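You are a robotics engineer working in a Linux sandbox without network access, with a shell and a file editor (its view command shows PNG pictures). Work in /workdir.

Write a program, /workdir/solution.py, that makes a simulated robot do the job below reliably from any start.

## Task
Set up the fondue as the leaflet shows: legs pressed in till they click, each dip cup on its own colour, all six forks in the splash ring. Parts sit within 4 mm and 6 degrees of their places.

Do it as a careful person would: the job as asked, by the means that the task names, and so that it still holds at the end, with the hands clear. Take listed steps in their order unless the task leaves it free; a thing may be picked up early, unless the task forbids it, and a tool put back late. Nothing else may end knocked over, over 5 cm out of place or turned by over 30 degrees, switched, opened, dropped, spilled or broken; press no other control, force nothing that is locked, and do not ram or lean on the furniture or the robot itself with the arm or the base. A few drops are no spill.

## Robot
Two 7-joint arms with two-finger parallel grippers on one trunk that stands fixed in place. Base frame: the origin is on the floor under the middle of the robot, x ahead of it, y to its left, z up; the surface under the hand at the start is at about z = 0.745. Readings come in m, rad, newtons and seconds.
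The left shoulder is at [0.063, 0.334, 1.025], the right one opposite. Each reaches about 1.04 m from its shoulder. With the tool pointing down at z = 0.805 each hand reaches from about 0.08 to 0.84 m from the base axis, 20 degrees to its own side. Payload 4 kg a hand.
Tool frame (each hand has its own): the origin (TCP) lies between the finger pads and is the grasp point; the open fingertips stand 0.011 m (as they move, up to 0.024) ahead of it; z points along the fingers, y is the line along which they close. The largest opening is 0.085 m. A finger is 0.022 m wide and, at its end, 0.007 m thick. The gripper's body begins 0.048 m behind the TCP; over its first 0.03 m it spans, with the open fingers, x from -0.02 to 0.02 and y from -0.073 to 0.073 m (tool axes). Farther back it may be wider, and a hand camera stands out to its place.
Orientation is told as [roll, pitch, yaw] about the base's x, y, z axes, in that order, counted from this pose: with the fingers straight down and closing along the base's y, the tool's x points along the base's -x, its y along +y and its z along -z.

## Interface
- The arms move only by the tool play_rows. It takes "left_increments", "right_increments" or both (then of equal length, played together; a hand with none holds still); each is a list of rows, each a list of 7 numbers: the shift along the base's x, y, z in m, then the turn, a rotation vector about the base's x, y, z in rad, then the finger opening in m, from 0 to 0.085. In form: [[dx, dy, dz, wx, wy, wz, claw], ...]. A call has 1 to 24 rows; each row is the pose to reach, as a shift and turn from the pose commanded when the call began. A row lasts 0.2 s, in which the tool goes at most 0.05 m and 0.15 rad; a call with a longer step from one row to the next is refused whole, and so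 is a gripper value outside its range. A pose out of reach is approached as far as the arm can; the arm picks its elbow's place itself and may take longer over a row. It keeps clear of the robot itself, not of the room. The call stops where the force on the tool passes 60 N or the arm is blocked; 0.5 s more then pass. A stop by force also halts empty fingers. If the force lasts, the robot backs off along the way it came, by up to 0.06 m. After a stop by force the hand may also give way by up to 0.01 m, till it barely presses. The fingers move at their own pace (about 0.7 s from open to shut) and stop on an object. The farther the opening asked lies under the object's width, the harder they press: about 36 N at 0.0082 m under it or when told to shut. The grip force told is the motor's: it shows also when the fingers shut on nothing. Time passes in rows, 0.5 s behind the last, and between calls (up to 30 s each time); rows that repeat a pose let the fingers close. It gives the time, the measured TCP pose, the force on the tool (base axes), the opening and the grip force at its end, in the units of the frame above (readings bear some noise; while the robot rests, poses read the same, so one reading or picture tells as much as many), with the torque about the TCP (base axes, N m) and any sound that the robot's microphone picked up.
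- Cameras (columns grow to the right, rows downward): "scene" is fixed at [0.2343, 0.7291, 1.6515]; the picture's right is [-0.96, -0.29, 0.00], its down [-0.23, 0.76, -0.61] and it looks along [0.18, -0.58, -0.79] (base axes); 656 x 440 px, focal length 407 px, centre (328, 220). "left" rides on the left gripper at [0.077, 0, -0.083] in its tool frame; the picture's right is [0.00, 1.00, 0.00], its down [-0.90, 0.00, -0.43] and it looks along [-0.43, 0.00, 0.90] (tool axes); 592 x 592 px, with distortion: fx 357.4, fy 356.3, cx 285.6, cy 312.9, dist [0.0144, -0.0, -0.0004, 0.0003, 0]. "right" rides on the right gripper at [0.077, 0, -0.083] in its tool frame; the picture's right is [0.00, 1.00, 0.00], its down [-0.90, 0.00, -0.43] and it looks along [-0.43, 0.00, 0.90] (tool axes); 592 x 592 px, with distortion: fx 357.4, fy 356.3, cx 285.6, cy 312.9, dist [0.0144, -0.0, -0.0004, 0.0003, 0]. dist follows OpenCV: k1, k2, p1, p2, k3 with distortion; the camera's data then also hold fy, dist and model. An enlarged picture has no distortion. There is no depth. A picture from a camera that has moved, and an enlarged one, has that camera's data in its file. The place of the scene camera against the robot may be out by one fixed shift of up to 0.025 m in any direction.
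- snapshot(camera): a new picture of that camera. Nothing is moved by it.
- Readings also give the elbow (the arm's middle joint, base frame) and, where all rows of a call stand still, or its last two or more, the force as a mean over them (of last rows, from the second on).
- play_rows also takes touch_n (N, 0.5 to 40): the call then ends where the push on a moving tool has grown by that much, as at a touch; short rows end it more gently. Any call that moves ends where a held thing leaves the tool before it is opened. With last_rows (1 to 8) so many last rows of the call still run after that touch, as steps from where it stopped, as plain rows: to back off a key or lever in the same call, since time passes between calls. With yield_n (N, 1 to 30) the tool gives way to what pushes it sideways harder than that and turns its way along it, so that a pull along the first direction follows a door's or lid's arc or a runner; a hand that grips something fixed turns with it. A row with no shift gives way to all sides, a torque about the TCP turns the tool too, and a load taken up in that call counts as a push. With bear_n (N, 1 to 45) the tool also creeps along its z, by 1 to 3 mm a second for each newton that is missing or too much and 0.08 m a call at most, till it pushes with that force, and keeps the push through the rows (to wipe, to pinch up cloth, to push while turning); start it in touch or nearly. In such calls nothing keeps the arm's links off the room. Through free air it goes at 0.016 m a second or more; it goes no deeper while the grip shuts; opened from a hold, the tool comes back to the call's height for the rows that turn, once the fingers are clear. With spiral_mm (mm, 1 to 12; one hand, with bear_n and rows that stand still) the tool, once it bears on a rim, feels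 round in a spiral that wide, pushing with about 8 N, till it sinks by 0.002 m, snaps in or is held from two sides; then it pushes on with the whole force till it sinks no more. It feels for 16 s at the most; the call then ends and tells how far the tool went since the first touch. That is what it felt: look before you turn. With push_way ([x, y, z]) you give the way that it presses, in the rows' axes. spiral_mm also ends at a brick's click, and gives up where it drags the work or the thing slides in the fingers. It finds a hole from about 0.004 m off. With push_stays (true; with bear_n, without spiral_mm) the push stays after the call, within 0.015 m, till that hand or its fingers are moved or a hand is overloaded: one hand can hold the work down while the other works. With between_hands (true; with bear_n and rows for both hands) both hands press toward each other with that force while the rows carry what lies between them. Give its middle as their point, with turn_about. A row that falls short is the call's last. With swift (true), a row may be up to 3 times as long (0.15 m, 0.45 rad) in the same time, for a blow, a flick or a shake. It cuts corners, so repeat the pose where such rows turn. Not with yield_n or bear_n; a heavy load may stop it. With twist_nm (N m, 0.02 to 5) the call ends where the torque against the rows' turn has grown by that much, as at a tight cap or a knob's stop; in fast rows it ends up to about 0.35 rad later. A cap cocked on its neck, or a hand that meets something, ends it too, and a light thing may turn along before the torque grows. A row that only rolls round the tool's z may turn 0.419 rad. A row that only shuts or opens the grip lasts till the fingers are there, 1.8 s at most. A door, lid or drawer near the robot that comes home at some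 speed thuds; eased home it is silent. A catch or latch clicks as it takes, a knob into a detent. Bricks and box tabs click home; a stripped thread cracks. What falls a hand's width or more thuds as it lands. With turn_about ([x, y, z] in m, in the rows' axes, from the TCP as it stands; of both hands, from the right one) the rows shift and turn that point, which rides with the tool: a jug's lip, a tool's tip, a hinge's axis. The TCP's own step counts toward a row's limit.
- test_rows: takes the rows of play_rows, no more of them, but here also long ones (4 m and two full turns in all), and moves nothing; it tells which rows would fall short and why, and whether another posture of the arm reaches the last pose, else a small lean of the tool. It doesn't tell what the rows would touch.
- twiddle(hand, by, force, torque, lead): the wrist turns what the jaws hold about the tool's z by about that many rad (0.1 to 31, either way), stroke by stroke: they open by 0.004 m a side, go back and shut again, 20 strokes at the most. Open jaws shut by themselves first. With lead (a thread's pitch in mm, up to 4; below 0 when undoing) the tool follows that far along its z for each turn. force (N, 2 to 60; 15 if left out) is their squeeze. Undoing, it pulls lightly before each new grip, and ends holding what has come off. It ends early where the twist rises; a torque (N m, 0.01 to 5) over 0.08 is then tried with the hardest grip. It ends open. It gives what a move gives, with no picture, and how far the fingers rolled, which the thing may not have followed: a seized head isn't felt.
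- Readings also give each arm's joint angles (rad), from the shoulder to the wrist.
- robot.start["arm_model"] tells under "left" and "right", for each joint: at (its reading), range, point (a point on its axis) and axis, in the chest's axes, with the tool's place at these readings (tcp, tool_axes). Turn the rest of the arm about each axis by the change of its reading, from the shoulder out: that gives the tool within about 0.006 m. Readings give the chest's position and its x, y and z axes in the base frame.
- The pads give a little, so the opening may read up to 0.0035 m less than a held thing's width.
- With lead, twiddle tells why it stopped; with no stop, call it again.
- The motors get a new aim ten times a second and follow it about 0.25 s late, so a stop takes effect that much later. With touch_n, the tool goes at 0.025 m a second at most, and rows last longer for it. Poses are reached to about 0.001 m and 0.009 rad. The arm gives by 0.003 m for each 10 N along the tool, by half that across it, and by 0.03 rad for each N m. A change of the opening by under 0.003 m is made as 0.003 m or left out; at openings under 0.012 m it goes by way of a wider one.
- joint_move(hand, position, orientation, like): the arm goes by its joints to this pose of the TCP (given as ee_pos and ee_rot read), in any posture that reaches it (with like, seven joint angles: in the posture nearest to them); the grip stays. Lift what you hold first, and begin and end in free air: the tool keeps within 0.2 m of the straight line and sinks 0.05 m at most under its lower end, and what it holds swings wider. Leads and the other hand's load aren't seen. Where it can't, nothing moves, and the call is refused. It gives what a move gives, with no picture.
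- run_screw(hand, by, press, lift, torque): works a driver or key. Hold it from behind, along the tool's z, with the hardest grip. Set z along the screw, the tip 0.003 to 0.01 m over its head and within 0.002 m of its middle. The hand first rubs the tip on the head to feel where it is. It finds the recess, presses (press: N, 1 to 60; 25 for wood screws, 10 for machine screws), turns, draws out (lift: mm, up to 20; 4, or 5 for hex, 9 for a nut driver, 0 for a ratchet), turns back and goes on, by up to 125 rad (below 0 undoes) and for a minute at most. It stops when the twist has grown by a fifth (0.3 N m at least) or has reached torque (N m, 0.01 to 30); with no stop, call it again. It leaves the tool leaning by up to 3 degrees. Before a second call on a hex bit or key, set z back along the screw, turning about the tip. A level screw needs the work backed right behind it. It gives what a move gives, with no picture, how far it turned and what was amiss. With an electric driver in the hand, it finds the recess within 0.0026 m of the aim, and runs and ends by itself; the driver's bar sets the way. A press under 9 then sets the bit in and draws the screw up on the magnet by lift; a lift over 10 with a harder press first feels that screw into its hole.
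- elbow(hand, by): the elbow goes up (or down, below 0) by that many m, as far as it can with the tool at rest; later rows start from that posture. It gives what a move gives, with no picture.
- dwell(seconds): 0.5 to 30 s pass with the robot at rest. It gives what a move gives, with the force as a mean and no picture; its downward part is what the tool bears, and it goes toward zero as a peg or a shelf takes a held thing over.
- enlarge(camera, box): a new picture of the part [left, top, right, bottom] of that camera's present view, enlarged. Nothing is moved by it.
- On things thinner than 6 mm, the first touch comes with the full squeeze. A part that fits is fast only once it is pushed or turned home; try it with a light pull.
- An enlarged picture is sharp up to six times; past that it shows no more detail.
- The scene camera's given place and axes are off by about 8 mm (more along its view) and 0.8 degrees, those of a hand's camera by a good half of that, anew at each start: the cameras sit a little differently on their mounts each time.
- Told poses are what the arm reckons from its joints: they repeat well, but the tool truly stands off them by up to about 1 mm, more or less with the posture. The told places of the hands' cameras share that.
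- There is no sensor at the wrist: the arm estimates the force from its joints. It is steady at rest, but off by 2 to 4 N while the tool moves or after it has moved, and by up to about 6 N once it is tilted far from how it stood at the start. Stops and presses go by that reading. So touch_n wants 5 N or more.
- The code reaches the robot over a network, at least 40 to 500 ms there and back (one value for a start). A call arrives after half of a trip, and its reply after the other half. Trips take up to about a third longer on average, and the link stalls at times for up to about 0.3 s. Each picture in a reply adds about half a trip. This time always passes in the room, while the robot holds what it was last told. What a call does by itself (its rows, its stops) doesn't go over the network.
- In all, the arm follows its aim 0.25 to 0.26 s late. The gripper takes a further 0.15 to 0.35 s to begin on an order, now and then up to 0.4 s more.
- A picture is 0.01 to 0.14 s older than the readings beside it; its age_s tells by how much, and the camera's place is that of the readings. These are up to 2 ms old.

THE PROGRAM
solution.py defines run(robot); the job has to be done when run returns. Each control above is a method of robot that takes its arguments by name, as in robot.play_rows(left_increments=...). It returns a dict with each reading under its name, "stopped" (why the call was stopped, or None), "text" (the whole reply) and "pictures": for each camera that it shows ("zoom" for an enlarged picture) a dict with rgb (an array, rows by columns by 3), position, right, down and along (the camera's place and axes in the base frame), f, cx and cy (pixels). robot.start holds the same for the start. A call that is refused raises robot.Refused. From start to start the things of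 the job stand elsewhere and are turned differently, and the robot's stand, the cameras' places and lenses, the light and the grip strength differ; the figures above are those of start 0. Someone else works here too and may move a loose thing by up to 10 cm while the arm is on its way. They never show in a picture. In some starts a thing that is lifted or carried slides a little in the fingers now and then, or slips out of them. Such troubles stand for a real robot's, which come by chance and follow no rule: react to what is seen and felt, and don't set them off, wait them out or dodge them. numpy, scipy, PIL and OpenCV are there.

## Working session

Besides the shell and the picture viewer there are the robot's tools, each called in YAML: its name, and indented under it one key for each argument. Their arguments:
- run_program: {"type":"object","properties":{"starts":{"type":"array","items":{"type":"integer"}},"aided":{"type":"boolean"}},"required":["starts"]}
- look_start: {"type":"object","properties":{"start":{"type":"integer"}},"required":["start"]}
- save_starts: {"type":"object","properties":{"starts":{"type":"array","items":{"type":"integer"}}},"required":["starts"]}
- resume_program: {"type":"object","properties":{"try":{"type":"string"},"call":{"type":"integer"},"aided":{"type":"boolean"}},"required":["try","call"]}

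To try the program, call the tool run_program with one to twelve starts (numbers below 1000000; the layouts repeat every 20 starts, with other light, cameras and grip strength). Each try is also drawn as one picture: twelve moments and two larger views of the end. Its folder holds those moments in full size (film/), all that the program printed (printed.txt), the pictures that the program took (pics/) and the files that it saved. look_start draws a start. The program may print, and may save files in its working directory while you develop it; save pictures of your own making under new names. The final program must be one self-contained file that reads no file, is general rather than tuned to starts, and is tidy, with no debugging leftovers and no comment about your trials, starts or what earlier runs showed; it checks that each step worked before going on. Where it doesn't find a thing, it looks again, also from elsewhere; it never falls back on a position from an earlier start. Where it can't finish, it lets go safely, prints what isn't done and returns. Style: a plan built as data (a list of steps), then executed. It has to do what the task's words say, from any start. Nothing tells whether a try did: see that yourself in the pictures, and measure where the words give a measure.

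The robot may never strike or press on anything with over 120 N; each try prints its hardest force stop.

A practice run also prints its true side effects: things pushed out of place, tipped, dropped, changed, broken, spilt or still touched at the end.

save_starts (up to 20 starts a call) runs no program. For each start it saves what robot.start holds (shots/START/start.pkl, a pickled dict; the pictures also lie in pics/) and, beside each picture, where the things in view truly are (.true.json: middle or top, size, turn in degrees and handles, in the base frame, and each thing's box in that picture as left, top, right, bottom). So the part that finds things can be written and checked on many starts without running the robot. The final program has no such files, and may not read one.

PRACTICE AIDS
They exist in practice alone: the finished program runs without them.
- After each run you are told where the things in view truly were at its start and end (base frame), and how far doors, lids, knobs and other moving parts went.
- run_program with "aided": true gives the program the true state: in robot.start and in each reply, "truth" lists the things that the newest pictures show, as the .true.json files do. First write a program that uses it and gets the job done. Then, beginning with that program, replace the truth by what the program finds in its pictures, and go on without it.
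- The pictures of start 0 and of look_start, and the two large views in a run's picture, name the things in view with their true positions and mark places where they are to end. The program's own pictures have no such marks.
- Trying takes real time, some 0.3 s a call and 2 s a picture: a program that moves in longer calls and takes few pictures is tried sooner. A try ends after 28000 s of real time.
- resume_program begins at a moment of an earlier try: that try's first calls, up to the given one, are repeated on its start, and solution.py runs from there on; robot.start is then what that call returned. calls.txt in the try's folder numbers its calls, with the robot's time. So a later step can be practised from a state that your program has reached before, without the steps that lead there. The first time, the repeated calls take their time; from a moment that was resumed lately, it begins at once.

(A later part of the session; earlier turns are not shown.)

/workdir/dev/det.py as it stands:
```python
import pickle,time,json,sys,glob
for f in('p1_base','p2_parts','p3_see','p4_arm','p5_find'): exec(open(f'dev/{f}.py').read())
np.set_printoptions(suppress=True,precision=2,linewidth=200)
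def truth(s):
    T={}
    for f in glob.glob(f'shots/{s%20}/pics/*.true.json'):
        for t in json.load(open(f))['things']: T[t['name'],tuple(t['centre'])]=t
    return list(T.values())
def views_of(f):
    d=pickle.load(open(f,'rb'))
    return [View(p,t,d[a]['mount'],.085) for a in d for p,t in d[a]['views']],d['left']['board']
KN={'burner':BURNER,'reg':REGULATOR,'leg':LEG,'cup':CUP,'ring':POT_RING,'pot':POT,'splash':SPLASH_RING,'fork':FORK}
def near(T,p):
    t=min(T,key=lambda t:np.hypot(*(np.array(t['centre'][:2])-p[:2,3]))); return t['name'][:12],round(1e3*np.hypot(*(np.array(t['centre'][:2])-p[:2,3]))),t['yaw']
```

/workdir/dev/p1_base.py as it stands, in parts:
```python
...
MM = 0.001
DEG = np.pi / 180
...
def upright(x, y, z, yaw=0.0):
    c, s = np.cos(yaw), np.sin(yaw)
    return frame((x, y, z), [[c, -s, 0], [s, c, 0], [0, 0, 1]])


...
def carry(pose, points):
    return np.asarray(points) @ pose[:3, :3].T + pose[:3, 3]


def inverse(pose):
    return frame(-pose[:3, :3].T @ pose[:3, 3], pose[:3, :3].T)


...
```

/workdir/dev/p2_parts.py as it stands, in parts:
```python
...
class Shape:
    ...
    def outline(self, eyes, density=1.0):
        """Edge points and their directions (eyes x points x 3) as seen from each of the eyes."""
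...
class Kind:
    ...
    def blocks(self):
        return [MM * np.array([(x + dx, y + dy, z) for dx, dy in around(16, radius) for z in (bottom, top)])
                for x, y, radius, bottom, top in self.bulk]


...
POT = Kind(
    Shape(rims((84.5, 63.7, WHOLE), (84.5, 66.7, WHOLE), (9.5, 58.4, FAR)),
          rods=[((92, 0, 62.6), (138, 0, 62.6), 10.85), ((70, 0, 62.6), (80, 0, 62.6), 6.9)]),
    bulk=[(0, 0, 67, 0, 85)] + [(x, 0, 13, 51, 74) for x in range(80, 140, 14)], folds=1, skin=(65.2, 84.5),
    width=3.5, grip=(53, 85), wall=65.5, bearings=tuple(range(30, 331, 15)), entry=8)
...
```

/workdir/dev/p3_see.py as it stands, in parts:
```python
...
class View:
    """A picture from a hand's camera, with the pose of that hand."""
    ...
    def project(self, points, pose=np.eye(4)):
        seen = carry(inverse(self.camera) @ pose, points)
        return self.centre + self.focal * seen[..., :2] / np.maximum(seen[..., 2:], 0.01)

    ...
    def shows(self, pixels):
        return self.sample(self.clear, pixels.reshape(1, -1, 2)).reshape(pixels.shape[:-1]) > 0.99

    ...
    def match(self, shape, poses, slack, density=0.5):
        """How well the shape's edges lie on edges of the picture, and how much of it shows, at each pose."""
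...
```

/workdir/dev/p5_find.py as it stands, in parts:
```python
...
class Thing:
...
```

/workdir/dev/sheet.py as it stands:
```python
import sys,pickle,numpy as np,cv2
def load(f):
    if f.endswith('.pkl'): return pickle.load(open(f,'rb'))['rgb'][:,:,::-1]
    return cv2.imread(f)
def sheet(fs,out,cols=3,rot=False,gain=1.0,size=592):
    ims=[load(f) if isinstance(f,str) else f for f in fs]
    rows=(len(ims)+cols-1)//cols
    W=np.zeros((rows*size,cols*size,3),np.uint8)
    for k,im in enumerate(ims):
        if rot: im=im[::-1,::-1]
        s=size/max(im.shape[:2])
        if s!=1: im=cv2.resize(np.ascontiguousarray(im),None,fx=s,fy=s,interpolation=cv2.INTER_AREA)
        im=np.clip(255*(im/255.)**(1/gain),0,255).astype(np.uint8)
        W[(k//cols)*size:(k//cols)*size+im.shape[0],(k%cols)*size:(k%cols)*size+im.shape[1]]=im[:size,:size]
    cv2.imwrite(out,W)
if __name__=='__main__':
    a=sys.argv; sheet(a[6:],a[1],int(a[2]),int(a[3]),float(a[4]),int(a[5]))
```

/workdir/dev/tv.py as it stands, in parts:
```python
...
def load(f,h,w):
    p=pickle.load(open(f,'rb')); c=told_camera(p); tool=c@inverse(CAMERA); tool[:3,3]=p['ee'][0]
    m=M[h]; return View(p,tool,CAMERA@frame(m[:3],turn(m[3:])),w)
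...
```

run_program:
  starts: [0,1,3,9]

```text
start 0: the program ran to its end; ended at 498 s after 276 calls; force stops 0; side effects: fondue fork3 is still touched; picture: runs/010_start0/film.png
truly, at the start (base frame, m): fondue board middle [0.397, 0.009, 0.755], turned -93.0 degrees; burner cup middle [0.266, 0.283, 0.762], turned -99.0 degrees; flame regulator middle [0.391, 0.237, 0.756], turned 18.0 degrees; pot ring middle [0.327, 0.408, 0.751], turned 1.0 degrees; fondue pot middle [0.339, -0.243, 0.787], turned 1.0 degrees; splash ring middle [0.581, 0.489, 0.756], turned 43.0 degrees; fondue fork middle [0.523, -0.234, 0.842], turned -83.0 degrees; fondue fork middle [0.528, -0.278, 0.842], turned -83.0 degrees; fondue fork middle [0.533, -0.323, 0.842], turned -83.0 degrees; fondue fork middle [0.573, -0.228, 0.842], turned -83.0 degrees; fondue fork middle [0.578, -0.273, 0.842], turned -83.0 degrees; fondue fork middle [0.583, -0.317, 0.842], turned -83.0 degrees; green dip cup middle [0.594, -0.032, 0.765], turned -90.0 degrees; yellow dip cup middle [0.583, 0.052, 0.765], turned -106.0 degrees; blue dip cup middle [0.579, 0.154, 0.765], turned -67.0 degrees; white dip cup middle [0.557, -0.135, 0.765], turned 106.0 degrees
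truly, at the end (base frame, m): fondue board middle [0.397, 0.009, 0.755], turned -93.0 degrees; pot ring middle [0.41, 0.009, 0.827], turned -93.0 degrees; fondue pot middle [0.387, 0.048, 0.869], turned 103.0 degrees; splash ring middle [0.396, 0.01, 0.916], turned -35.0 degrees; fondue fork middle [0.357, 0.039, 0.929], turned -47.0 degrees; fondue fork middle [0.533, -0.323, 0.842], turned -83.0 degrees; fondue fork middle [0.362, 0.036, 1.03], turned -32.0 degrees; green dip cup middle [0.354, 0.134, 0.773], turned -78.0 degrees; yellow dip cup middle [0.34, -0.109, 0.773], turned -123.0 degrees; blue dip cup middle [0.453, 0.128, 0.773], turned -70.0 degrees; white dip cup middle [0.441, -0.115, 0.773], turned 118.0 degrees; stand leg middle [0.356, -0.054, 0.793], turned -103.0 degrees; stand leg middle [0.363, 0.077, 0.793], turned -88.0 degrees
fork 1: the part does not sit right
fork 1: the part is not where it was
fork 1: the part does not go into its seat
Stopped: the part does not go into its seat

start 1: the program ran to its end; ended at 673 s after 356 calls; force stops 0; side effects: none; picture: runs/010_start1/film.png
truly, at the start (base frame, m): fondue board middle [0.378, 0.148, 0.755], turned -92.0 degrees; burner cup middle [0.25, 0.394, 0.762], turned -174.0 degrees; flame regulator middle [0.376, 0.392, 0.756], turned -8.0 degrees; pot ring middle [0.355, 0.604, 0.751], turned 110.0 degrees; fondue pot middle [0.354, -0.185, 0.787], turned -108.0 degrees; splash ring middle [0.597, 0.547, 0.756], turned -2.0 degrees; fondue fork middle [0.492, -0.146, 0.842], turned -88.0 degrees; fondue fork middle [0.493, -0.191, 0.842], turned -88.0 degrees; fondue fork middle [0.495, -0.236, 0.842], turned -88.0 degrees; fondue fork middle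 [0.542, -0.145, 0.842], turned -88.0 degrees; fondue fork middle [0.543, -0.189, 0.842], turned -88.0 degrees; fondue fork middle [0.545, -0.234, 0.842], turned -88.0 degrees; green dip cup middle [0.617, 0.167, 0.765], turned 35.0 degrees; yellow dip cup middle [0.638, 0.074, 0.765], turned 0.0 degrees; blue dip cup middle [0.474, 0.4, 0.765], turned 82.0 degrees; white dip cup middle [0.541, 0.046, 0.765], turned -77.0 degrees
truly, at the end (base frame, m): fondue board middle [0.378, 0.148, 0.755], turned -92.0 degrees; burner cup middle [0.378, 0.148, 0.77], turned 140.0 degrees; flame regulator middle [0.378, 0.148, 0.79], turned -61.0 degrees; pot ring middle [0.372, 0.159, 0.827], turned 29.0 degrees; fondue pot middle [0.391, 0.11, 0.869], turned -71.0 degrees; splash ring middle [0.378, 0.147, 0.916], turned -31.0 degrees; fondue fork middle [0.376, 0.1, 0.928], turned -74.0 degrees; fondue fork middle [0.493, -0.191, 0.842], turned -88.0 degrees; fondue fork middle [0.495, -0.236, 0.842], turned -88.0 degrees; fondue fork middle [0.541, -0.144, 0.842], turned -88.0 degrees; fondue fork middle [0.543, -0.189, 0.842], turned -88.0 degrees; fondue fork middle [0.545, -0.234, 0.842], turned -88.0 degrees; green dip cup middle [0.331, 0.272, 0.773], turned 34.0 degrees; yellow dip cup middle [0.325, 0.028, 0.773], turned 34.0 degrees; blue dip cup middle [0.431, 0.269, 0.773], turned 66.0 degrees; white dip cup middle [0.424, 0.025, 0.773], turned -94.0 degrees
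flame regulator: the part is not in the fingers
yellow dip cup: the part is not where it was
fork 1: the part does not sit right
fork 1: the part does not sit right
fork 1: the part is not where it was
fork 1: the part is not where it was
fork 1: the part is not where it was
Stopped: fork 1 failed

start 3: the program ran to its end; ended at 649 s after 320 calls; force stops 0; side effects: fondue fork1 is still touched; picture: runs/010_start3/film.png
truly, at the start (base frame, m): fondue board middle [0.444, 0.078, 0.755], turned -87.0 degrees; burner cup middle [0.323, 0.3, 0.762], turned -92.0 degrees; flame regulator middle [0.418, 0.319, 0.756], turned -163.0 degrees; pot ring middle [0.362, 0.532, 0.751], turned -176.0 degrees; fondue pot middle [0.394, -0.297, 0.787], turned -117.0 degrees; splash ring middle [0.549, 0.448, 0.756], turned 0.0 degrees; fondue fork middle [0.544, -0.183, 0.842], turned -93.0 degrees; fondue fork middle [0.541, -0.228, 0.842], turned -93.0 degrees; fondue fork middle [0.539, -0.273, 0.842], turned -93.0 degrees; fondue fork middle [0.594, -0.186, 0.842], turned -93.0 degrees; fondue fork middle [0.591, -0.231, 0.842], turned -93.0 degrees; fondue fork middle [0.589, -0.276, 0.842], turned -93.0 degrees; green dip cup middle [0.639, 0.025, 0.765], turned 48.0 degrees; yellow dip cup middle [0.654, -0.08, 0.765], turned -59.0 degrees; blue dip cup middle [0.631, 0.184, 0.765], turned -33.0 degrees; white dip cup middle [0.686, -0.257, 0.765], turned -173.0 degrees
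truly, at the end (base frame, m): fondue board middle [0.444, 0.078, 0.755], turned -87.0 degrees; burner cup middle [0.443, 0.078, 0.77], turned -119.0 degrees; flame regulator middle [0.444, 0.078, 0.79], turned 149.0 degrees; pot ring middle [0.439, 0.066, 0.827], turned 153.0 degrees; fondue pot middle [0.46, 0.043, 0.869], turned -66.0 degrees; splash ring middle [0.443, 0.081, 0.916], turned -25.0 degrees; fondue fork middle [0.544, -0.183, 0.842], turned -93.0 degrees; fondue fork middle [0.44, 0.118, 1.042], turned -55.0 degrees; fondue fork middle [0.447, 0.035, 0.928], turned -59.0 degrees; fondue fork middle [0.594, -0.186, 0.842], turned -94.0 degrees; fondue fork middle [0.438, 0.128, 0.929], turned -41.0 degrees; green dip cup middle [0.388, 0.197, 0.773], turned 126.0 degrees; yellow dip cup middle [0.401, -0.047, 0.773], turned -56.0 degrees; blue dip cup middle [0.487, 0.203, 0.773], turned -29.0 degrees; white dip cup middle [0.501, -0.041, 0.773], turned -140.0 degrees; stand leg middle [0.402, 0.141, 0.793], turned -77.0 degrees
fork 1: the part does not sit right
fork 2: the part does not sit right
fork 2: the part is not where it was
fork 2: the part does not go into its seat
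Stopped: the part does not go into its seat

start 9: the program ran to its end; ended at 689 s after 339 calls; force stops 0; side effects: none; picture: runs/010_start9/film.png
truly, at the start (base frame, m): fondue board middle [0.385, 0.073, 0.755], turned 90.0 degrees; burner cup middle [0.333, 0.352, 0.762], turned -39.0 degrees; flame regulator middle [0.481, 0.294, 0.756], turned -101.0 degrees; pot ring middle [0.383, 0.534, 0.751], turned -79.0 degrees; fondue pot middle [0.416, -0.276, 0.787], turned -96.0 degrees; splash ring middle [0.58, 0.456, 0.756], turned -62.0 degrees; fondue fork middle [0.534, -0.182, 0.842], turned -79.0 degrees; fondue fork middle [0.542, -0.226, 0.842], turned -79.0 degrees; fondue fork middle [0.551, -0.27, 0.842], turned -79.0 degrees; fondue fork middle [0.583, -0.173, 0.842], turned -79.0 degrees; fondue fork middle [0.592, -0.217, 0.842], turned -79.0 degrees; fondue fork middle [0.6, -0.261, 0.842], turned -79.0 degrees; green dip cup middle [0.548, 0.03, 0.765], turned -45.0 degrees; yellow dip cup middle [0.649, -0.009, 0.765], turned 3.0 degrees; blue dip cup middle [0.687, -0.111, 0.765], turned 129.0 degrees; white dip cup middle [0.716, -0.208, 0.765], turned 54.0 degrees
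truly, at the end (base frame, m): fondue board middle [0.385, 0.073, 0.755], turned 90.0 degrees; burner cup middle [0.386, 0.072, 0.77], turned -84.0 degrees; flame regulator middle [0.386, 0.072, 0.79], turned -120.0 degrees; pot ring middle [0.392, 0.061, 0.827], turned -150.0 degrees; fondue pot middle [0.372, 0.11, 0.869], turned 110.0 degrees; splash ring middle [0.385, 0.072, 0.916], turned -90.0 degrees; fondue fork middle [0.534, -0.182, 0.842], turned -79.0 degrees; fondue fork middle [0.542, -0.226, 0.842], turned -79.0 degrees; fondue fork middle [0.385, 0.118, 0.928], turned -34.0 degrees; fondue fork middle [0.583, -0.173, 0.842], turned -79.0 degrees; fondue fork middle [0.591, -0.217, 0.842], turned -79.0 degrees; fondue fork middle [0.345, 0.094, 0.928], turned -34.0 degrees; green dip cup middle [0.435, -0.049, 0.773], turned -90.0 degrees; yellow dip cup middle [0.435, 0.195, 0.773], turned 48.0 degrees; blue dip cup middle [0.335, -0.049, 0.773], turned 159.0 degrees; white dip cup middle [0.335, 0.195, 0.773], turned 99.0 degrees
splash ring: the part is not where it was
fork 1: the part does not sit right
fork 1: the part is not where it was
fork 1: the part does not sit right
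fork 1: the part is not where it was
fork 1: the part is not where it was
Stopped: fork 1 failed
```

```bash
cd /workdir; grep -v '     \. ' runs/010_start0/log.txt | grep -v 'board sure' | cut -c1-190
```

```text
  30.6 c18 cal [397.2   9.2 745. ] yaw -93.1 tilt 0.0 [array([  0.8,   1. , -10.1]), array([ 1.6, -1. ,  7.8])] 1.00 1.00 0.99 0.97 0.98 1.00
  53.6 c31 cal [397.2  10.6 745. ] yaw -93.0 tilt 0.0 [array([-4.3,  0.1,  1.4]), array([ 4.3,  5.6, -2.5])] 1.00 1.00 1.00 0.98 0.27 0.98
  53.6 c31 leaflet [690.8  87.7 745. ] yaw -0.6 tilt 0.0 0.84 1.0s
  53.6 c31 STOCK 17.9s 8 25 BUR(267,283) FOR(573,-227) CUPw(558,-134) POT(327,395) CUPy(584,52) FOR(584,-317) CUPb(579,154) LEG(561,285) LEG(511,281) FOR(524,-233) FOR(534,-323) CUPg(594,-31
  53.6 c31 STEP burner cup 0.1s [266.6 283.4 745. ] yaw 0.0 tilt 0.0 [0 0] left lean -10
  80.0 c35    locate BURNER sure 0.88 d [ 0.6  0.5 -0. ] dyaw 0.0 [267.2 283.9 745. ] yaw 0.0 tilt 0.0 [26]
  91.0 c42    load 0.93 0.92 slid [-0.9  0.3  1.1] turned deg [ 0.1 -0.2  0. ] foot [-1.   0.2  1.1] [27]
  91.0 c42    host True 0.99 [397.5   9.6 745. ] yaw -93.0 tilt 0.0 [27]
  95.0 c44    let go at [397.8   9.6 751.8] yaw -33.2 tilt 0.2 level 6.8
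  97.6 c47    inspect BURNER True 0.82 0.81 off [-1.1  0.4 -0.1] dyaw 0.0 tilt 0.5 [28]
  97.6 c47 STEP flame regulator 0.1s [391.  236.7 745. ] yaw -12.5 tilt 0.0 [0 0] left lean -0
 102.1 c51    locate REGULATOR sure 0.87 d [ 0.5  0.5 -0. ] dyaw 0.0 [391.6 237.1 745. ] yaw -12.4 tilt 0.0 [29]
 111.7 c58    load 0.70 0.69 slid [ 0.1  0.8 -0.2] turned deg [-0.1  0.5  0.1] foot [ 0.3  0.8 -0.2] [30]
 111.7 c58    host True 0.92 0.72 [396.8   9.7 752.9] yaw -33.0 tilt 0.5 [30]
 115.0 c60    let go at [397.4   9.2 780.6] yaw -33.1 tilt 0.2 level 35.6
 117.4 c63    inspect REGULATOR True 0.88 0.89 off [ 0.1 -0.   0. ] dyaw -0.1 tilt 0.6 [31]
 117.4 c63 STEP leg 1 0.2s [511.1 280.7 749. ] yaw -0.0 tilt 0.0 [ 66. -38.] left lean -0
 121.6 c66    locate LEG sure 0.77 d [0.1 0.5 0. ] dyaw 0.0 [511.2 281.2 749. ] yaw -0.0 tilt 0.0 [32]
 132.8 c73    load 0.77 0.77 slid [ 0.1  0.3 -0.5] turned deg [ 0.3 -0.2  0. ] foot [-0.1 -0.  -0.5] [33, 34]
 132.8 c73    host True 0.99 [397.5   9.2 745. ] yaw -93.0 tilt 0.0 [33]
 139.3 c76    let go at [356.4 -54.8 753.4] yaw -18.0 tilt 0.4 level 8.4
 142.0 c79    inspect LEG True 0.82 0.82 off [-0.2  0.1  0.3] dyaw -0.0 tilt 0.1 [35]
 142.0 c79 STEP leg 2 0.1s [561.  284.6 749. ] yaw 0.0 tilt 0.0 [ 0. 76.] left lean -0
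 145.2 c81    locate LEG sure 0.79 d [0.1 0.4 0. ] dyaw -0.0 [561.1 285.  749. ] yaw 0.0 tilt 0.0 [36]
 155.7 c88    load 0.79 0.79 slid [ 0.4  0.4 -0.6] turned deg [ 0.4 -0.3  0. ] foot [ 0.2 -0.  -0.6] [37, 38]
 155.7 c88    host True 0.76 [397.5  10.  745. ] yaw -93.0 tilt 0.0 [37]
 162.0 c91    let go at [473.7   5.1 753.7] yaw -33.0 tilt 0.3 level 8.7
 164.8 c94    inspect LEG True 0.86 0.83 off [ 0.4 -0.8  0.4] dyaw -0.0 tilt 0.2 [39]
 164.8 c94 STEP leg 3 0.1s [610.8 288.4 749. ] yaw 0.0 tilt 0.0 [-66. -38.] left lean -0
 167.3 c96    locate LEG sure 0.82 d [-0.3  1.1  0. ] dyaw -0.0 [610.5 289.6 749. ] yaw 0.0 tilt 0.0 [40]
 177.9 c103    load 0.75 0.69 slid [ 0.7  0.1 -0.4] turned deg [ 0.4 -0.2  0. ] foot [ 0.5 -0.3 -0.4] [41, 42]
 177.9 c103    host True 0.95 [397.3   9.6 745. ] yaw -93.0 tilt 0.0 [41]
 183.8 c106    let go at [363.2  76.9 753.9] yaw -2.7 tilt 0.3 level 8.9
 186.6 c109    inspect LEG True 0.90 0.90 off [ 0.  -0.2  0.4] dyaw -0.0 tilt 0.3 [43]
 186.6 c109 STEP white dip cup 0.1s [ 557.9 -134.4  745. ] yaw 0.0 tilt 0.0 [122  50] right lean -0
 196.0 c113    locate CUP sure 0.97 d [ 0.5 -0.9  0. ] dyaw -0.0 [ 558.4 -135.2  745. ] yaw 0.0 tilt 0.0 [44]
 206.3 c120    load 0.97 0.97 slid [ 0.2 -0.3  0.1] turned deg [-0.   0.1  0. ] foot [ 0.3 -0.3  0.1] [45]
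 206.3 c120    host True 0.99 [397.9   9.5 745. ] yaw -93.1 tilt 0.0 [45]
 210.1 c122    let go at [ 440.6 -115.   752.9] yaw 12.0 tilt 0.1 level 7.9
 212.4 c125    inspect CUP True 0.99 0.99 off [-0.1  0.5  0.1] dyaw 0.0 tilt 0.2 [46]
 212.4 c125 STEP blue dip cup 0.1s [579.4 153.8 745. ] yaw 0.0 tilt 0.0 [-122   50] left lean -0
 222.7 c130    locate CUP sure 0.94 d [0.3 0.7 0. ] dyaw -0.0 [579.7 154.4 745. ] yaw 0.0 tilt 0.0 [47]
 232.9 c137    load 1.00 1.00 slid [-0.3  0.3  0.2] turned deg [-0.  -0.1  0. ] foot [-0.4  0.3  0.2] [48]
 232.9 c137    host True 1.00 [397.7   9.4 745. ] yaw -93.0 tilt 0.0 [48]
 236.8 c139    let go at [453.9 128.4 752.7] yaw -3.1 tilt 0.2 level 7.7
 239.2 c142    inspect CUP True 0.99 0.99 off [-1.  -0.   0.1] dyaw -0.0 tilt 0.3 [49]
 239.2 c142 STEP yellow dip cup 0.1s [583.8  52.3 745. ] yaw 0.0 tilt 0.0 [122 -50] left lean -0
 244.2 c146    locate CUP sure 0.94 d [-0.4  0.5 -0. ] dyaw 0.0 [583.4  52.8 745. ] yaw 0.0 tilt 0.0 [50]
 254.8 c153    load 1.00 1.00 slid [0.1 0.1 0.1] turned deg [-0.2  0.1  0. ] foot [0.1 0.2 0.1] [51]
 254.8 c153    host True 0.86 [397.    9.6 745. ] yaw -93.1 tilt 0.0 [51]
 258.7 c155    let go at [ 340.4 -109.3  752.8] yaw -17.8 tilt 0.1 level 7.8
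 261.1 c158    inspect CUP True 1.00 1.00 off [-0.1  0.6  0.1] dyaw 0.0 tilt 0.0 [52]
 261.1 c158 STEP green dip cup 0.1s [594.2 -30.7 745. ] yaw 0.0 tilt 0.0 [-122  -50] left lean -0
 265.8 c162    locate CUP sure 0.91 d [-0.4 -0.2 -0. ] dyaw 0.0 [593.8 -30.9 745. ] yaw 0.0 tilt 0.0 [53]
 277.8 c169    load 1.00 1.00 slid [0.3 0.5 0.3] turned deg [ 0.1 -0.   0. ] foot [0.3 0.4 0.3] [54]
 277.8 c169    host True 0.83 [397.1   9.8 745. ] yaw -93.1 tilt 0.0 [54]
 281.6 c171    let go at [354.2 134.2 753. ] yaw 11.8 tilt 0.1 level 8.0
 284.0 c174    inspect CUP True 1.00 1.00 off [ 0.2 -0.2  0. ] dyaw -0.0 tilt 0.1 [55]
 284.0 c174 STEP pot ring 0.1s [327.  395.3 745. ] yaw 0.7 tilt 0.0 [0 0] left lean -0
 289.5 c178    locate POT_RING sure 0.75 d [-0.8  0.3  0. ] dyaw 0.0 [326.2 395.6 745. ] yaw 0.7 tilt 0.0 [56]
 300.6 c185    load 0.83 0.83 slid [ 0.6 -0.2 -0.4] turned deg [0.2 0.2 1.4] foot [-0.7 -0.3 -0.2] [57]
 300.6 c185    host True 1.00 [397.3   9.3 745. ] yaw -93.1 tilt 0.0 [57]
 304.6 c187    let go at [397.4   9.2 821.8] yaw -93.1 tilt 0.1 level 76.8
 306.9 c190    inspect POT_RING True 0.71 0.78 off [-0.1  0.2  0.6] dyaw -0.0 tilt 0.1 [58]
 306.9 c190 STEP pot 0.1s [ 299.  -242.8  745. ] yaw -171.4 tilt 0.0 [0 0] left lean -0
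 308.9 c192    locate POT sure 0.62 d [ 0.7 -0.9  0. ] dyaw -2.8 [ 299.7 -243.6  745. ] yaw -174.2 tilt 0.0 [59]
 322.4 c199    load 0.58 0.53 slid [-0.8  0.4  0.8] turned deg [-0.4 -0.1 -0.3] foot [-1.3  0.9  1.2] [60]
 322.4 c199    host True 0.95 0.72 [396.7   9.1 821.6] yaw -93.1 tilt 0.1 [60]
 326.1 c201    let go at [396.9   8.9 825.7] yaw -73.0 tilt 0.3 level 80.7
 328.6 c204    inspect POT True 0.63 0.64 off [-0.5 -0.2 -0.1] dyaw 3.8 tilt 0.2 [61]
 328.6 c204 STEP splash ring 0.0s [581.9 489.7 745. ] yaw -16.5 tilt 0.0 [0 0] left lean -0
 334.4 c207    locate SPLASH_RING sure 0.88 d [-0.8  0.1  0. ] dyaw -0.2 [581.1 489.9 745. ] yaw -16.7 tilt 0.0 [62]
 346.3 c214    load 0.87 0.87 slid [ 0.6  0.6 -0.4] turned deg [0.1 0.2 0. ] foot [ 0.7  0.6 -0.4] [63]
 346.3 c214    host True 1.00 0.00 [396.4   9.1 825.9] yaw -69.3 tilt 0.2 [63]
 349.8 c216    let go at [397.1   9.1 904.6] yaw -92.9 tilt 0.1 level 159.6
 352.4 c219    inspect SPLASH_RING True 0.73 0.84 off [-0.3  0.1  0.9] dyaw 0.1 tilt 0.2 [64]
 352.4 c219 STEP fork 1 0.3s [ 523.5 -233.   757. ] yaw 0.0 tilt 0.0 [-23. -40.] right lean 10
 362.1 c222    locate FORK sure 0.82 d [-0.2 -0.5  0. ] dyaw -0.0 [ 523.3 -233.5  757. ] yaw 0.0 tilt 0.0 [65]
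 373.7 c230    load 0.90 0.88 slid [-0.8 -0.   0.3] turned deg [-0.4  0.4  0. ] foot [0.2 1.1 0.1] [66, 67]
 373.7 c230    host True 0.89 0.68 [395.9  10.  904.9] yaw -93.1 tilt 0.2 [66]
 379.8 c232    let go at [357.1  35.4 843.1] yaw 41.8 tilt 0.2 level 98.1
 382.4 c235    inspect FORK False 0.00 0.00 off [-4. -4.  0.] dyaw 0.0 tilt 0.0 [68]
 382.4 c235 PRINT fork 1: the part does not sit right
 382.4 c235 STEP fork 1 0.4s [353.4  31.1 845. ] yaw 41.9 tilt 0.0 [23. 40.] left lean -0
 390.8 c238    locate FORK sure 0.00 d [-4. -4.  0.] dyaw 0.0 [349.4  27.1 845. ] yaw 41.9 tilt 0.0 [69]
 390.8 c238 PRINT fork 1: the part is not where it was
 390.8 c238 STEP fork 1 0.2s [ 573.4 -227.2  757. ] yaw -0.0 tilt 0.0 [-23. -40.] right lean -0
 398.3 c241    locate FORK sure 0.82 d [ 0.  -0.5  0. ] dyaw -0.0 [ 573.4 -227.7  757. ] yaw -0.0 tilt 0.0 [70]
 410.2 c249    load 0.75 0.73 slid [-0.6  0.2  0.5] turned deg [-0.1 -0.9  0. ] foot [-3.1  0.5  0.4] [71, 72]
 410.2 c249    host True 0.90 0.66 [395.2  10.6 904.9] yaw -93.0 tilt 0.2 [71]
 414.1 c254    load 0.43 0.66 slid [-1.4  0.1  2.2] turned deg [ 0.3 -3.8 -0. ] foot [-11.8  -0.6   1.6] [73, 74]
 414.1 c254    host True 0.93 0.64 [395.2  10.3 904.9] yaw -93.0 tilt 0.2 [73]
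 435.2 c260    load 0.43 0.66 slid [ 2.6 -0.1 -1.7] turned deg [-0.2 -4.5  0. ] foot [-9.8  0.4 -3.4] [75, 76]
 435.2 c260    host True 0.91 0.64 [395.7  10.8 904.9] yaw -93.3 tilt 0.2 [75]
 456.3 c266    load 0.45 0.61 slid [ 1.4  0.  -1. ] turned deg [ 0.3 -3.8 -0. ] foot [-8.7 -0.6 -3. ] [77, 78]
 456.3 c266    host True 0.91 0.63 [395.7  10.3 904.9] yaw -93.6 tilt 0.2 [77]
 477.3 c272    load 0.43 0.57 slid [ 1.2 -0.1 -0.7] turned deg [-0.1 -3.6  0. ] foot [-8.3  0.1 -3.1] [79, 80]
 477.3 c272    host True 0.94 0.63 [396.2  11.5 904.9] yaw -93.9 tilt 0.2 [79]
 498.1 c276 PRINT fork 1: the part does not go into its seat
 498.1 c276 PRINT Stopped: the part does not go into its seat
```

View /workdir/runs/010_start3/film.png

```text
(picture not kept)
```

```bash
cd /workdir && R=runs/010_start0; grep -n 'c24[5-9]\|c25[0-9] ' $R/log.txt | cut -c1-260; python3 dev/sheet.py /tmp/a.png 3 0 1 592 $R/o066_load.jpg $R/o067_load.jpg $R/o059_loc.jpg $R/o071_load.jpg $R/o072_load.jpg $R/o074_load.jpg
```

```text
288: 406.0 c245      . play_ r  [ 573.4 -227.7 1132. ] F [0.3, -1.0, -2.8] w 13.7 q3 -0.052 q7 1.883 
289: 406.9 c246      . joint r  [ 357.    35.2 1132.3] F [2.6, -1.3, 1.6] w 13.7 q3 -0.009 q7 1.932 
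290: 409.4 c247      . play_ r  [ 357.5   35.  1115.2] F [1.6, 0.3, 1.5] w 13.7 q3 -0.014 q7 1.937 
291: 410.2 c249    load 0.75 0.73 slid [-0.6  0.2  0.5] turned deg [-0.1 -0.9  0. ] foot [-3.1  0.5  0.4] [71, 72]
292: 410.2 c249    board sure 0.52 d [-0.2  0.2 -0. ] dyaw -0.01
293: 410.2 c249    host True 0.90 0.66 [395.2  10.6 904.9] yaw -93.0 tilt 0.2 [71]
294: 410.2 c250      . play_ r  [ 356.2   35.7 1099.2] F [1.4, -0.9, 1.1] w 13.7 q3 -0.019 q7 1.939 
295: 411.7 c251      . play_ r {'touch_n': 7} [ 356.    36.3 1090.3] F [1.7, -1.0, 0.6] w 13.7 q3 -0.026 q7 1.939 ["stopped in row 4 (right hand): the force on the tool changed by as much as was asked; the commanded pose now lies on the row's line, as far alon
296: 413.1 c252      . play_ r  [ 355.5   35.9 1116.1] F [-0.2, 0.5, -2.4] w 13.7 q3 -0.03 q7 1.939 
297: 414.1 c254    load 0.43 0.66 slid [-1.4  0.1  2.2] turned deg [ 0.3 -3.8 -0. ] foot [-11.8  -0.6   1.6] [73, 74]
298: 414.1 c254    board sure 0.54 d [ 0.1 -0.3 -0. ] dyaw -0.01
299: 414.1 c254    host True 0.93 0.64 [395.2  10.3 904.9] yaw -93.0 tilt 0.2 [73]
300: 414.1 c255      . play_ r  [ 355.6   34.4 1101.1] F [0.6, -0.2, 1.0] w 13.3 q3 -0.038 q7 1.972 
301: 415.5 c256      . play_ r {'touch_n': 7} [ 354.5   35.1 1090. ] F [-0.1, -1.4, 1.8] w 13.3 q3 -0.045 q7 1.972 ["stopped in row 4 (right hand): the force on the tool changed by as much as was asked; the commanded pose now lies on the row's line, as far alo
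302: 417.0 c257      . play_ r {'bear_n': 10, 'spiral_mm': 4} [ 354.1   35.6 1088.9] F [0.7, -1.1, 8.5] w 13.3 q3 -0.084 q7 1.984 ['the right tool went since the first touch: [-0.0003, 0.0005, -0.001]']
303: 434.2 c258      . play_ r  [ 354.    35.9 1114. ] F [0.1, 0.0, -2.1] w 13.3 q3 -0.086 q7 1.958 
```

View /tmp/a.png

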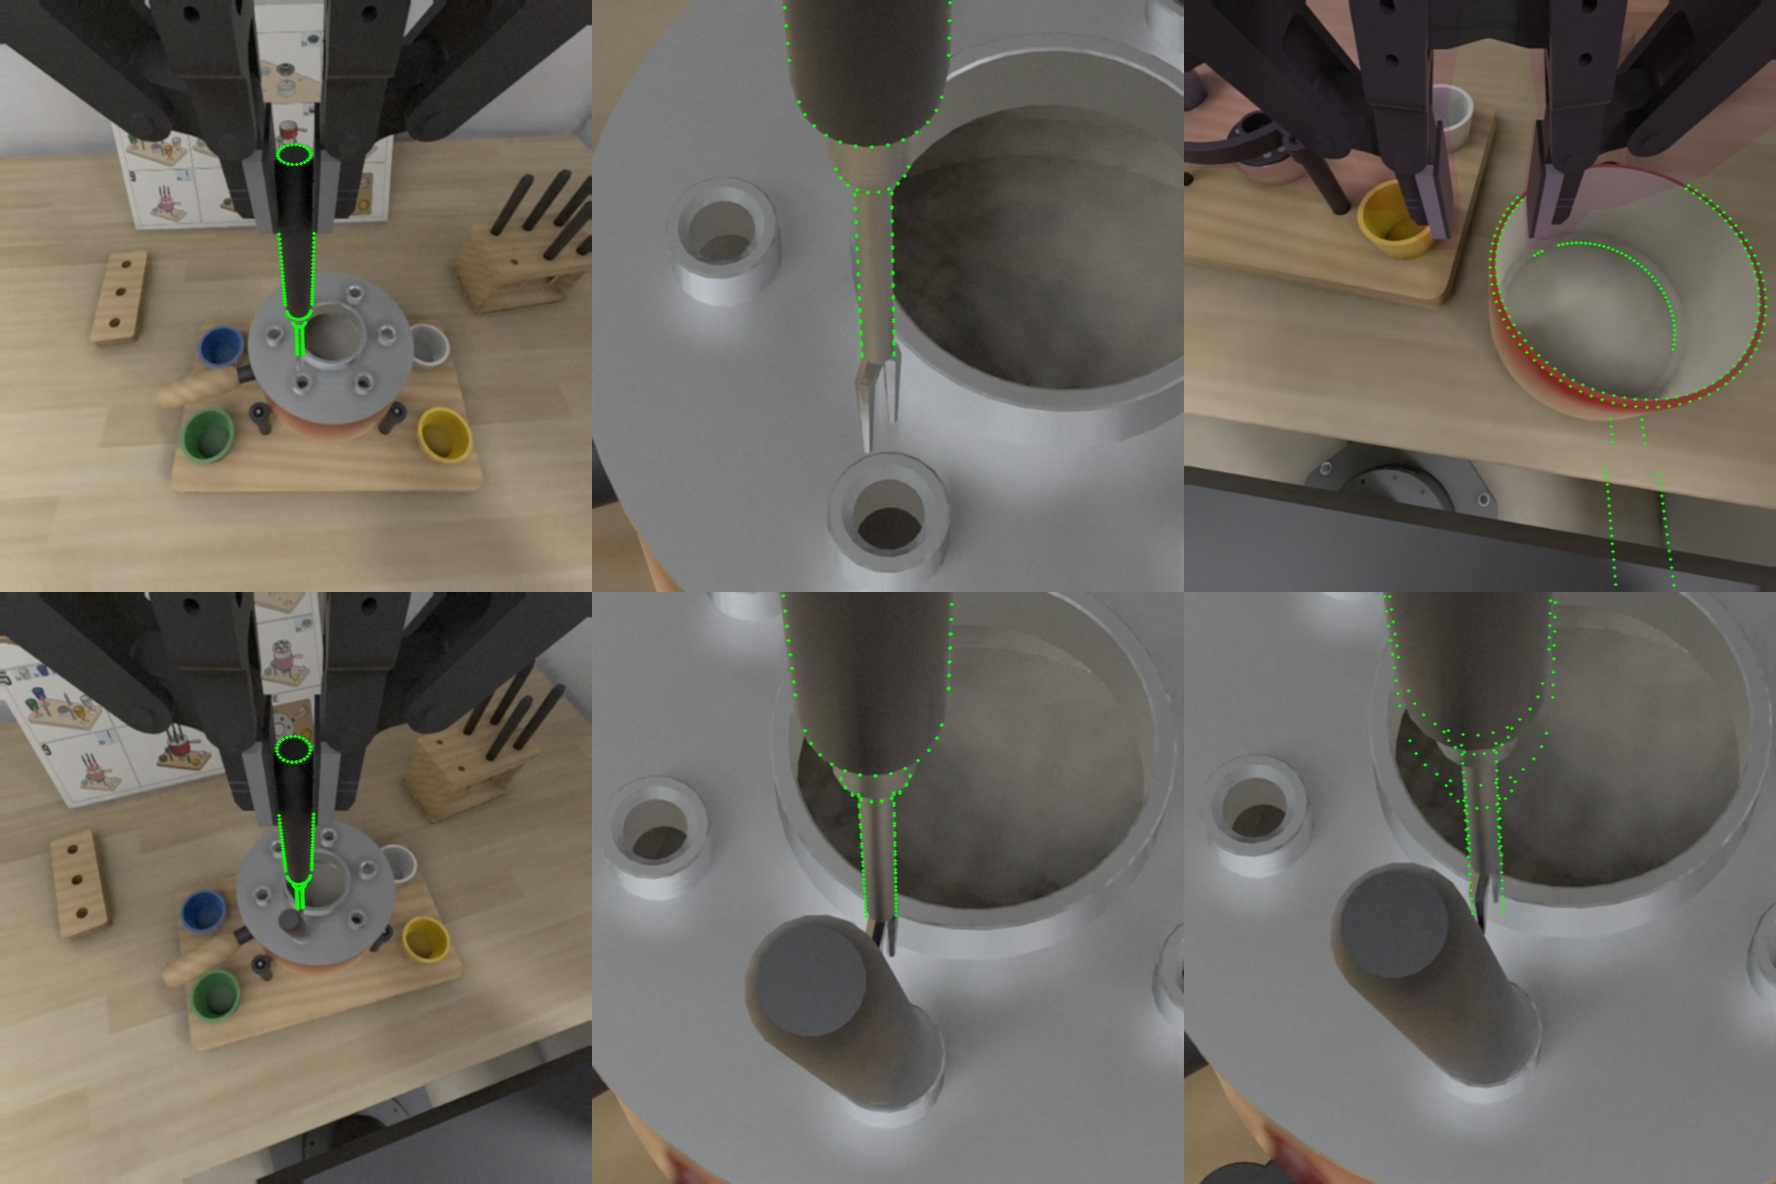

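```bash
cd /workdir && f(){ grep -B$3 -A$4 "$2" runs/$1/log.txt | grep -v 'board sure' | cut -c1-200; echo; }; f 010_start1 'not in the fingers' 9 16; f 010_start1 'yellow dip cup: the' 5 0;  grep STOCK runs/010_start1/log.txt | head -2; f 010_start9 'splash ring: the' 5 0; grep STOCK runs/010_start9/log.txt | head -2; for s in 1 3 9; do grep 'inspect\|let go\|  load' runs/010_start$s/log.txt | cut -c8-120 | awk '{$1="";print}' > /tmp/l$s; done; paste -d'\n' /dev/null /tmp/l1 | grep -v '^$' | head -42
```

```text
 117.4 c48 STEP flame regulator 0.1s [376. 392. 745.] yaw -8.3 tilt 0.0 [0 0] left lean -0
 117.4 c49      . play_ l  [382.8 142.6 868.9] F [-0.2, -2.7, -0.5] w 47.9 q3 -0.031 q7 0.145 
 119.6 c50      . joint l  [376.4 392.3 866.4] F [0.3, -0.8, -0.7] w 47.9 q3 0.005 q7 0.084 
 122.8 c51      . play_ l  [375.8 392.2 829.4] F [0.0, -0.7, 0.2] w 47.5 q3 0.005 q7 0.084 
 123.8 c52    locate REGULATOR sure 0.88 d [ 0.2  0.3 -0. ] dyaw -0.0 [376.2 392.3 745. ] yaw -8.4 tilt 0.0 [29]
 123.8 c53      . play_ l {'touch_n': 7} [376.  392.  780.2] F [-2.0, -2.0, 1.3] w 47.5 q3 0.005 q7 0.086 
 127.2 c54      . play_ l  [376.  392.1 780.6] F [-2.1, -1.9, 1.4] w 28.1 q3 0.005 q7 0.086 
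 129.4 c55      . play_ l  [375.8 392.  841.2] F [-1.4, -1.2, -1.8] w 21.6 q3 0.005 q7 0.084 
 131.0 c56      . play_ l  [375.9 392.1 841.8] F [-0.2, -1.5, -1.4] w 0.0 q3 0.005 q7 0.084 ['stopped in row 1 (left hand): the held thing left the tool; the commanded pose is now the measured one']
 131.8 c56 PRINT flame regulator: the part is not in the fingers
 131.8 c57      . play_ l  [375.5 392.1 856.8] F [-0.5, -1.0, -0.4] w 85.3 q3 0.005 q7 0.084 
 133.4 c58      . joint l  [ 387.9  227.8 1080.4] F [-1.2, -1.2, -1.6] w 85.3 q3 -0.103 q7 2.728 
 142.1 c60      . joint l  [ 598.5  228.4 1059.5] F [-0.3, -1.6, -0.7] w 85.3 q3 -0.002 q7 2.744 
 145.3 c62      . joint l  [ 628.2  448.3 1069.9] F [-0.1, -2.6, -2.7] w 85.3 q3 -0.021 q7 2.737 
 148.1 c64      . joint l  [ 428.4  478.4 1100.4] F [-0.4, -0.6, -0.5] w 85.3 q3 -0.002 q7 2.751 
 151.3 c66      . joint l  [ 329.8  583.9 1140.5] F [-0.7, -1.2, -0.9] w 85.3 q3 0.014 q7 2.745 
 153.8 c67      . joint r  [ 388.1   68.  1079.9] F [2.2, -3.3, 0.7] w 85.3 q3 -0.01 q7 2.737 
 156.8 c69      . joint r  [ 574.4   49.9 1060. ] F [0.0, -0.9, -2.5] w 85.3 q3 0.023 q7 2.749 
 160.3 c71      . joint r  [ 628.5 -152.6 1070.2] F [1.5, -0.3, -0.8] w 85.3 q3 0.033 q7 2.756 
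 162.9 c73      . joint r  [ 427.9 -182.7 1100.4] F [1.4, -0.8, -1.4] w 85.3 q3 -0.049 q7 2.737 
 166.4 c74 STOCK 2.9s 30 37 CUPw(540,46) CUPb(473,399) CUPy(638,73) FOR(545,-235) CUPg(617,167) FOR(543,-190) POT(366,609) FOR(495,-237) LEG(573,282) LEG(523,279) FOR(541,-145) LEG(623,284) FOR(493,-1
 166.4 c74 STEP flame regulator 0.1s [403.2 361.1 745. ] yaw 13.8 tilt 0.0 [0 0] left lean -0
 166.4 c75      . joint r  [ 329.9 -295.9 1140.7] F [1.4, -1.2, -0.1] w 85.3 q3 0.054 q7 2.735 
 172.2 c76      . joint l  [402.8 361.2 866.1] F [-0.3, -0.4, 1.2] w 85.3 q3 -0.051 q7 2.175 
 175.9 c77      . play_ l  [403.1 361.1 829.9] F [0.0, -0.7, 0.7] w 47.9 q3 -0.021 q7 2.187 

 326.0 c166 STEP yellow dip cup 0.1s [638.   73.4 745. ] yaw 0.0 tilt 0.0 [122 -50] left lean -0
 326.0 c167      . play_ l  [430.  269.3 859.8] F [-2.0, -1.7, -0.1] w 74.9 q3 -0.038 q7 2.464 
 327.7 c168      . joint l  [637.7  72.9 859.8] F [0.3, 0.0, -0.5] w 74.9 q3 0.014 q7 1.946 
 331.4 c169      . play_ l  [638.   72.9 845.8] F [0.9, -1.6, 0.4] w 74.9 q3 0.01 q7 1.946 
 332.4 c170    locate CUP sure 0.11 d [-1.7 -0.8 -0. ] dyaw 0.0 [636.3  72.7 745. ] yaw 0.0 tilt 0.0 [59]
 332.4 c170 PRINT yellow dip cup: the part is not where it was

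  63.3 c32 STOCK 18.0s 8 25 CUPw(540,46) CUPb(473,399) BUR(249,394) CUPy(638,73) FOR(545,-235) REG(376,392) CUPg(617,167) FOR(543,-190) POT(366,609) FOR(495,-237) LEG(573,282) LEG(523,279) FOR(541,-145) LEG(623,284) FOR(493,-192) SPL(597,547) POT(366,-148) FOR(207,394)
 166.4 c74 STOCK 2.9s 30 37 CUPw(540,46) CUPb(473,399) CUPy(638,73) FOR(545,-235) CUPg(617,167) FOR(543,-190) POT(366,609) FOR(495,-237) LEG(573,282) LEG(523,279) FOR(541,-145) LEG(623,284) FOR(493,-192) SPL(597,547) POT(366,-148) REG(403,361) FOR(491,-147)
 431.8 c207 STEP splash ring 0.0s [580.1 456.3 745. ] yaw -2.0 tilt 0.0 [0 0] left lean -0
 431.8 c208      . joint r  [ 330.1 -372.5 1140.3] F [-0.5, -2.3, 0.2] w 24.0 q3 0.033 q7 2.738 
 438.2 c209      . joint l  [580.6 456.  858.7] F [-0.6, 1.3, -0.7] w 28.3 q3 0.014 q7 2.381 
 441.1 c210      . play_ l  [580.4 456.6 827.4] F [-1.5, -0.8, -1.8] w 77.5 q3 0.009 q7 2.377 
 443.0 c211    locate SPLASH_RING sure 0.13 d [ 5.6  4.3 -0. ] dyaw -1.6 [585.6 460.6 745. ] yaw -3.7 tilt 0.0 [62]
 443.0 c211 PRINT splash ring: the part is not where it was

  63.0 c31 STOCK 17.9s 8 25 BUR(333,352) CUPy(649,-9) REG(481,294) CUPg(548,29) FOR(600,-261) CUPb(686,-111) POT(370,532) FOR(582,-173) CUPw(716,-208) FOR(533,-182) LEG(603,291) LEG(652,282) FOR(550,-271) FOR(591,-217) SPL(580,456) LEG(701,273) FOR(542,-226) POT(419,-237)
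 477.4 c230 STOCK 2.2s 63 70 FOR(600,-261) FOR(582,-173) FOR(533,-182) FOR(550,-271) FOR(591,-217) FOR(542,-226) SPL(653,417)
 load 0.94 0.93 slid [ 0.8 -0.4 -1.1] turned deg [-0.1 -0.4 0. ] foot [ 0.6 -0.4 -1. ] [27]
 let go at [378.4 147.9 753.4] yaw -46.7 tilt 0.1 level 8.4
 inspect BURNER True 0.72 0.74 off [-1.3 0.9 -0.6] dyaw -0.0 tilt 0.2 [28]
 load 0.23 0.71 slid [ 0.7 -0.2 5.7] turned deg [ 0.3 1.1 -2.2] foot [ 1. -0.2 5.7] [39]
 let go at [377.2 148.6 780.6] yaw -31.4 tilt 0.2 level 35.6
 inspect REGULATOR True 0.86 0.86 off [0.6 0.3 0. ] dyaw 0.4 tilt 0.4 [40]
 load 0.71 0.68 slid [ 0.9 -0.2 -1.1] turned deg [-0. -0.5 0. ] foot [ 0.4 -0.2 -1.1] [42, 43]
 let go at [337.1 83.3 754.2] yaw -16.3 tilt 0.1 level 9.2
 inspect LEG True 0.86 0.86 off [0.3 0.2 0.1] dyaw -0.0 tilt 0.1 [44]
 load 0.77 0.73 slid [ 0.6 -0.6 -1.1] turned deg [-0.3 -0.4 0. ] foot [ 0.2 -0.3 -1.1] [46, 47]
 let go at [340.5 214.6 754.1] yaw -1.4 tilt 0.1 level 9.1
 inspect LEG True 0.80 0.79 off [-0.6 -0.6 0.4] dyaw -0.0 tilt 0.5 [48]
 load 0.74 0.67 slid [ 1.1 -0.3 -1.3] turned deg [-0.5 -0.7 0. ] foot [ 0.5 0.2 -1.3] [50, 51]
 let go at [452.7 145.9 754.7] yaw -16.4 tilt 0.1 level 9.7
 inspect LEG True 0.79 0.81 off [-0. -0.1 0.3] dyaw -0.0 tilt 0.2 [52]
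 load 0.96 0.95 slid [ 0.2 -0.1 -0.4] turned deg [ 0.1 -0.2 0. ] foot [ 0.1 -0.2 -0.4] [54]
 let go at [424. 25.8 753.5] yaw -16.5 tilt 0.1 level 8.5
 inspect CUP True 0.98 0.98 off [-0.2 0.2 0.3] dyaw -0.0 tilt 0.1 [55]
 load 0.99 0.99 slid [ 0.5 -0.1 -0.4] turned deg [-0. -0.1 0. ] foot [ 0.5 -0.1 -0.4] [57]
 let go at [430.7 269.1 753.5] yaw -16.6 tilt 0.2 level 8.5
 inspect CUP True 0.99 0.99 off [ 0.6 -0.3 0. ] dyaw -0.0 tilt 0.1 [58]
 load 0.95 0.95 slid [ 0.4 -0. -0.5] turned deg [-0.1 -0.1 0. ] foot [ 0.3 0. -0.5] [69]
 let go at [324.9 27.5 753.5] yaw 43.6 tilt 0.1 level 8.5
 inspect CUP True 0.97 0.96 off [0.4 0.2 0.1] dyaw -0.0 tilt 0.2 [70]
 load 0.94 0.93 slid [ 0.1 -0.4 -0.2] turned deg [ 0.1 -0.2 -0. ] foot [ 0. -0.5 -0.2] [72]
 let go at [330.6 271.5 753.3] yaw -1.5 tilt 0.3 level 8.3
 inspect CUP True 0.99 0.99 off [-0.5 0. 0.2] dyaw 0.0 tilt 0.2 [73]
 load 0.82 0.82 slid [ 0.3 -0.6 -1. ] turned deg [ 0.1 -0.1 -0.7] foot [ 1. -0.6 -0.9] [75]
 let go at [377.5 147.7 822.4] yaw -91.2 tilt 0.2 level 77.4
 inspect POT_RING True 0.48 0.73 off [ 0.5 -0.2 0.9] dyaw 0.2 tilt 0.1 [76]
 load 0.56 0.62 slid [ 0.2 -0. -0.5] turned deg [-0.3 -0.5 0. ] foot [-0.3 0.4 -0.1] [78]
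 let go at [378. 147.6 826.8] yaw -71.5 tilt 0.2 level 81.8
 inspect POT True 0.76 0.72 off [0.3 0.2 0.2] dyaw 0.6 tilt 0.1 [79]
 load 0.82 0.83 slid [ 0.6 -0.8 -0.9] turned deg [-0. 0. -0.] foot [ 0.6 -0.8 -0.9] [81]
 let go at [378.8 145.8 905.1] yaw -31.3 tilt 0.1 level 160.1
 inspect SPLASH_RING True 0.80 0.86 off [ 0.7 -0.4 0.7] dyaw 0.2 tilt 0.1 [82]
 load 0.72 0.73 slid [ 1. -1.2 -1.2] turned deg [-0.4 -0.2 0. ] foot [ 0.5 -0.1 -1.3] [84, 85]
 let go at [380.7 193. 844.5] yaw 29.4 tilt 0.1 level 99.5
 inspect FORK False 0.00 0.00 off [1.3 0.7 0. ] dyaw 0.0 tilt 0.0 [86]
 load 0.87 0.82 slid [ 0.1 -0.4 0.5] turned deg [-0.2 -0.3 0. ] foot [-0.8 0.1 0.5] [88, 89]
 let go at [377.3 100.2 844.6] yaw 14.1 tilt 0.2 level 99.6
 inspect FORK False 0.00 0.00 off [-4. -4. 0.] dyaw 0.0 tilt 0.0 [90]
```

```bash
cd /workdir
cat >> dev/det.py <<'E'
def lv(run,n):
    p,tool,mount,w=pickle.load(open(f'runs/{run}/v{n:03d}.pkl','rb')); p['rgb']=cv2.imdecode(p['rgb'],1); v=View(p,tool,mount,w); v.n=n; return v
def first(run): return [lv(run,n) for n in (*range(8,14),*range(20,26))]
def up(x,y,z,yaw=0): return upright(x*MM,y*MM,z*MM,yaw*DEG)
def pic(v,items=(),crop=None,size=592,gain=.65):
    """crop: world points to frame"""
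    im=np.clip(255*(np.clip(v.image,0,255)/255)**gain,0,255); im[v.clear<1]*=(1,.88,1.); im=np.ascontiguousarray(im.astype(np.uint8)[:,:,::-1])
    lo,k=np.zeros(2),size/v.size[0]
    if crop is not None:
        U=v.project(crop); s=np.ptp(U,axis=0).max()+30; lo=(U.max(0)+U.min(0))/2-s/2; k=size/s
    im=cv2.warpAffine(im,np.array([[k,0,-k*lo[0]],[0,k,-k*lo[1]]]),(size,size),flags=cv2.INTER_CUBIC)
    for i,(s,p) in enumerate(items):
        U=v.project(s.outline(carry(inverse(p),v.camera[:3,3]))[0][0],p)
        for u in (U[v.shows(U)]-lo)*k: cv2.circle(im,tuple((u*16).astype(int)),14,[(0,255,0),(255,0,255),(255,255,0)][i%3],-1,cv2.LINE_AA,4)
    return im
def save(ims,cols=3,size=592,out='/tmp/a.png'):
    import sheet; sheet.sheet(ims,out,cols,1,1,size)
E
cat > /tmp/h.py <<'E'
import sys; sys.path.insert(0,'dev')
from det import *
V=first('010_start0'); p=up(299,-242.8,745,1)
ims=[pic(v,[(POT.shape,p)],np.vstack(Thing(POT,p).blocks()),400) for v in V if v.match(POT.shape,p[None],MM)[1][0]>.3]
V=first('010_start1'); p=up(366,-148,745,-108)
ims+=[pic(v,[(POT.shape,p)],np.vstack(Thing(POT,p).blocks()),400) for v in V if v.match(POT.shape,p[None],MM)[1][0]>.3]
save(ims[:12],4,400)
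E
python3 /tmp/h.py
```

```text
(no output)
```

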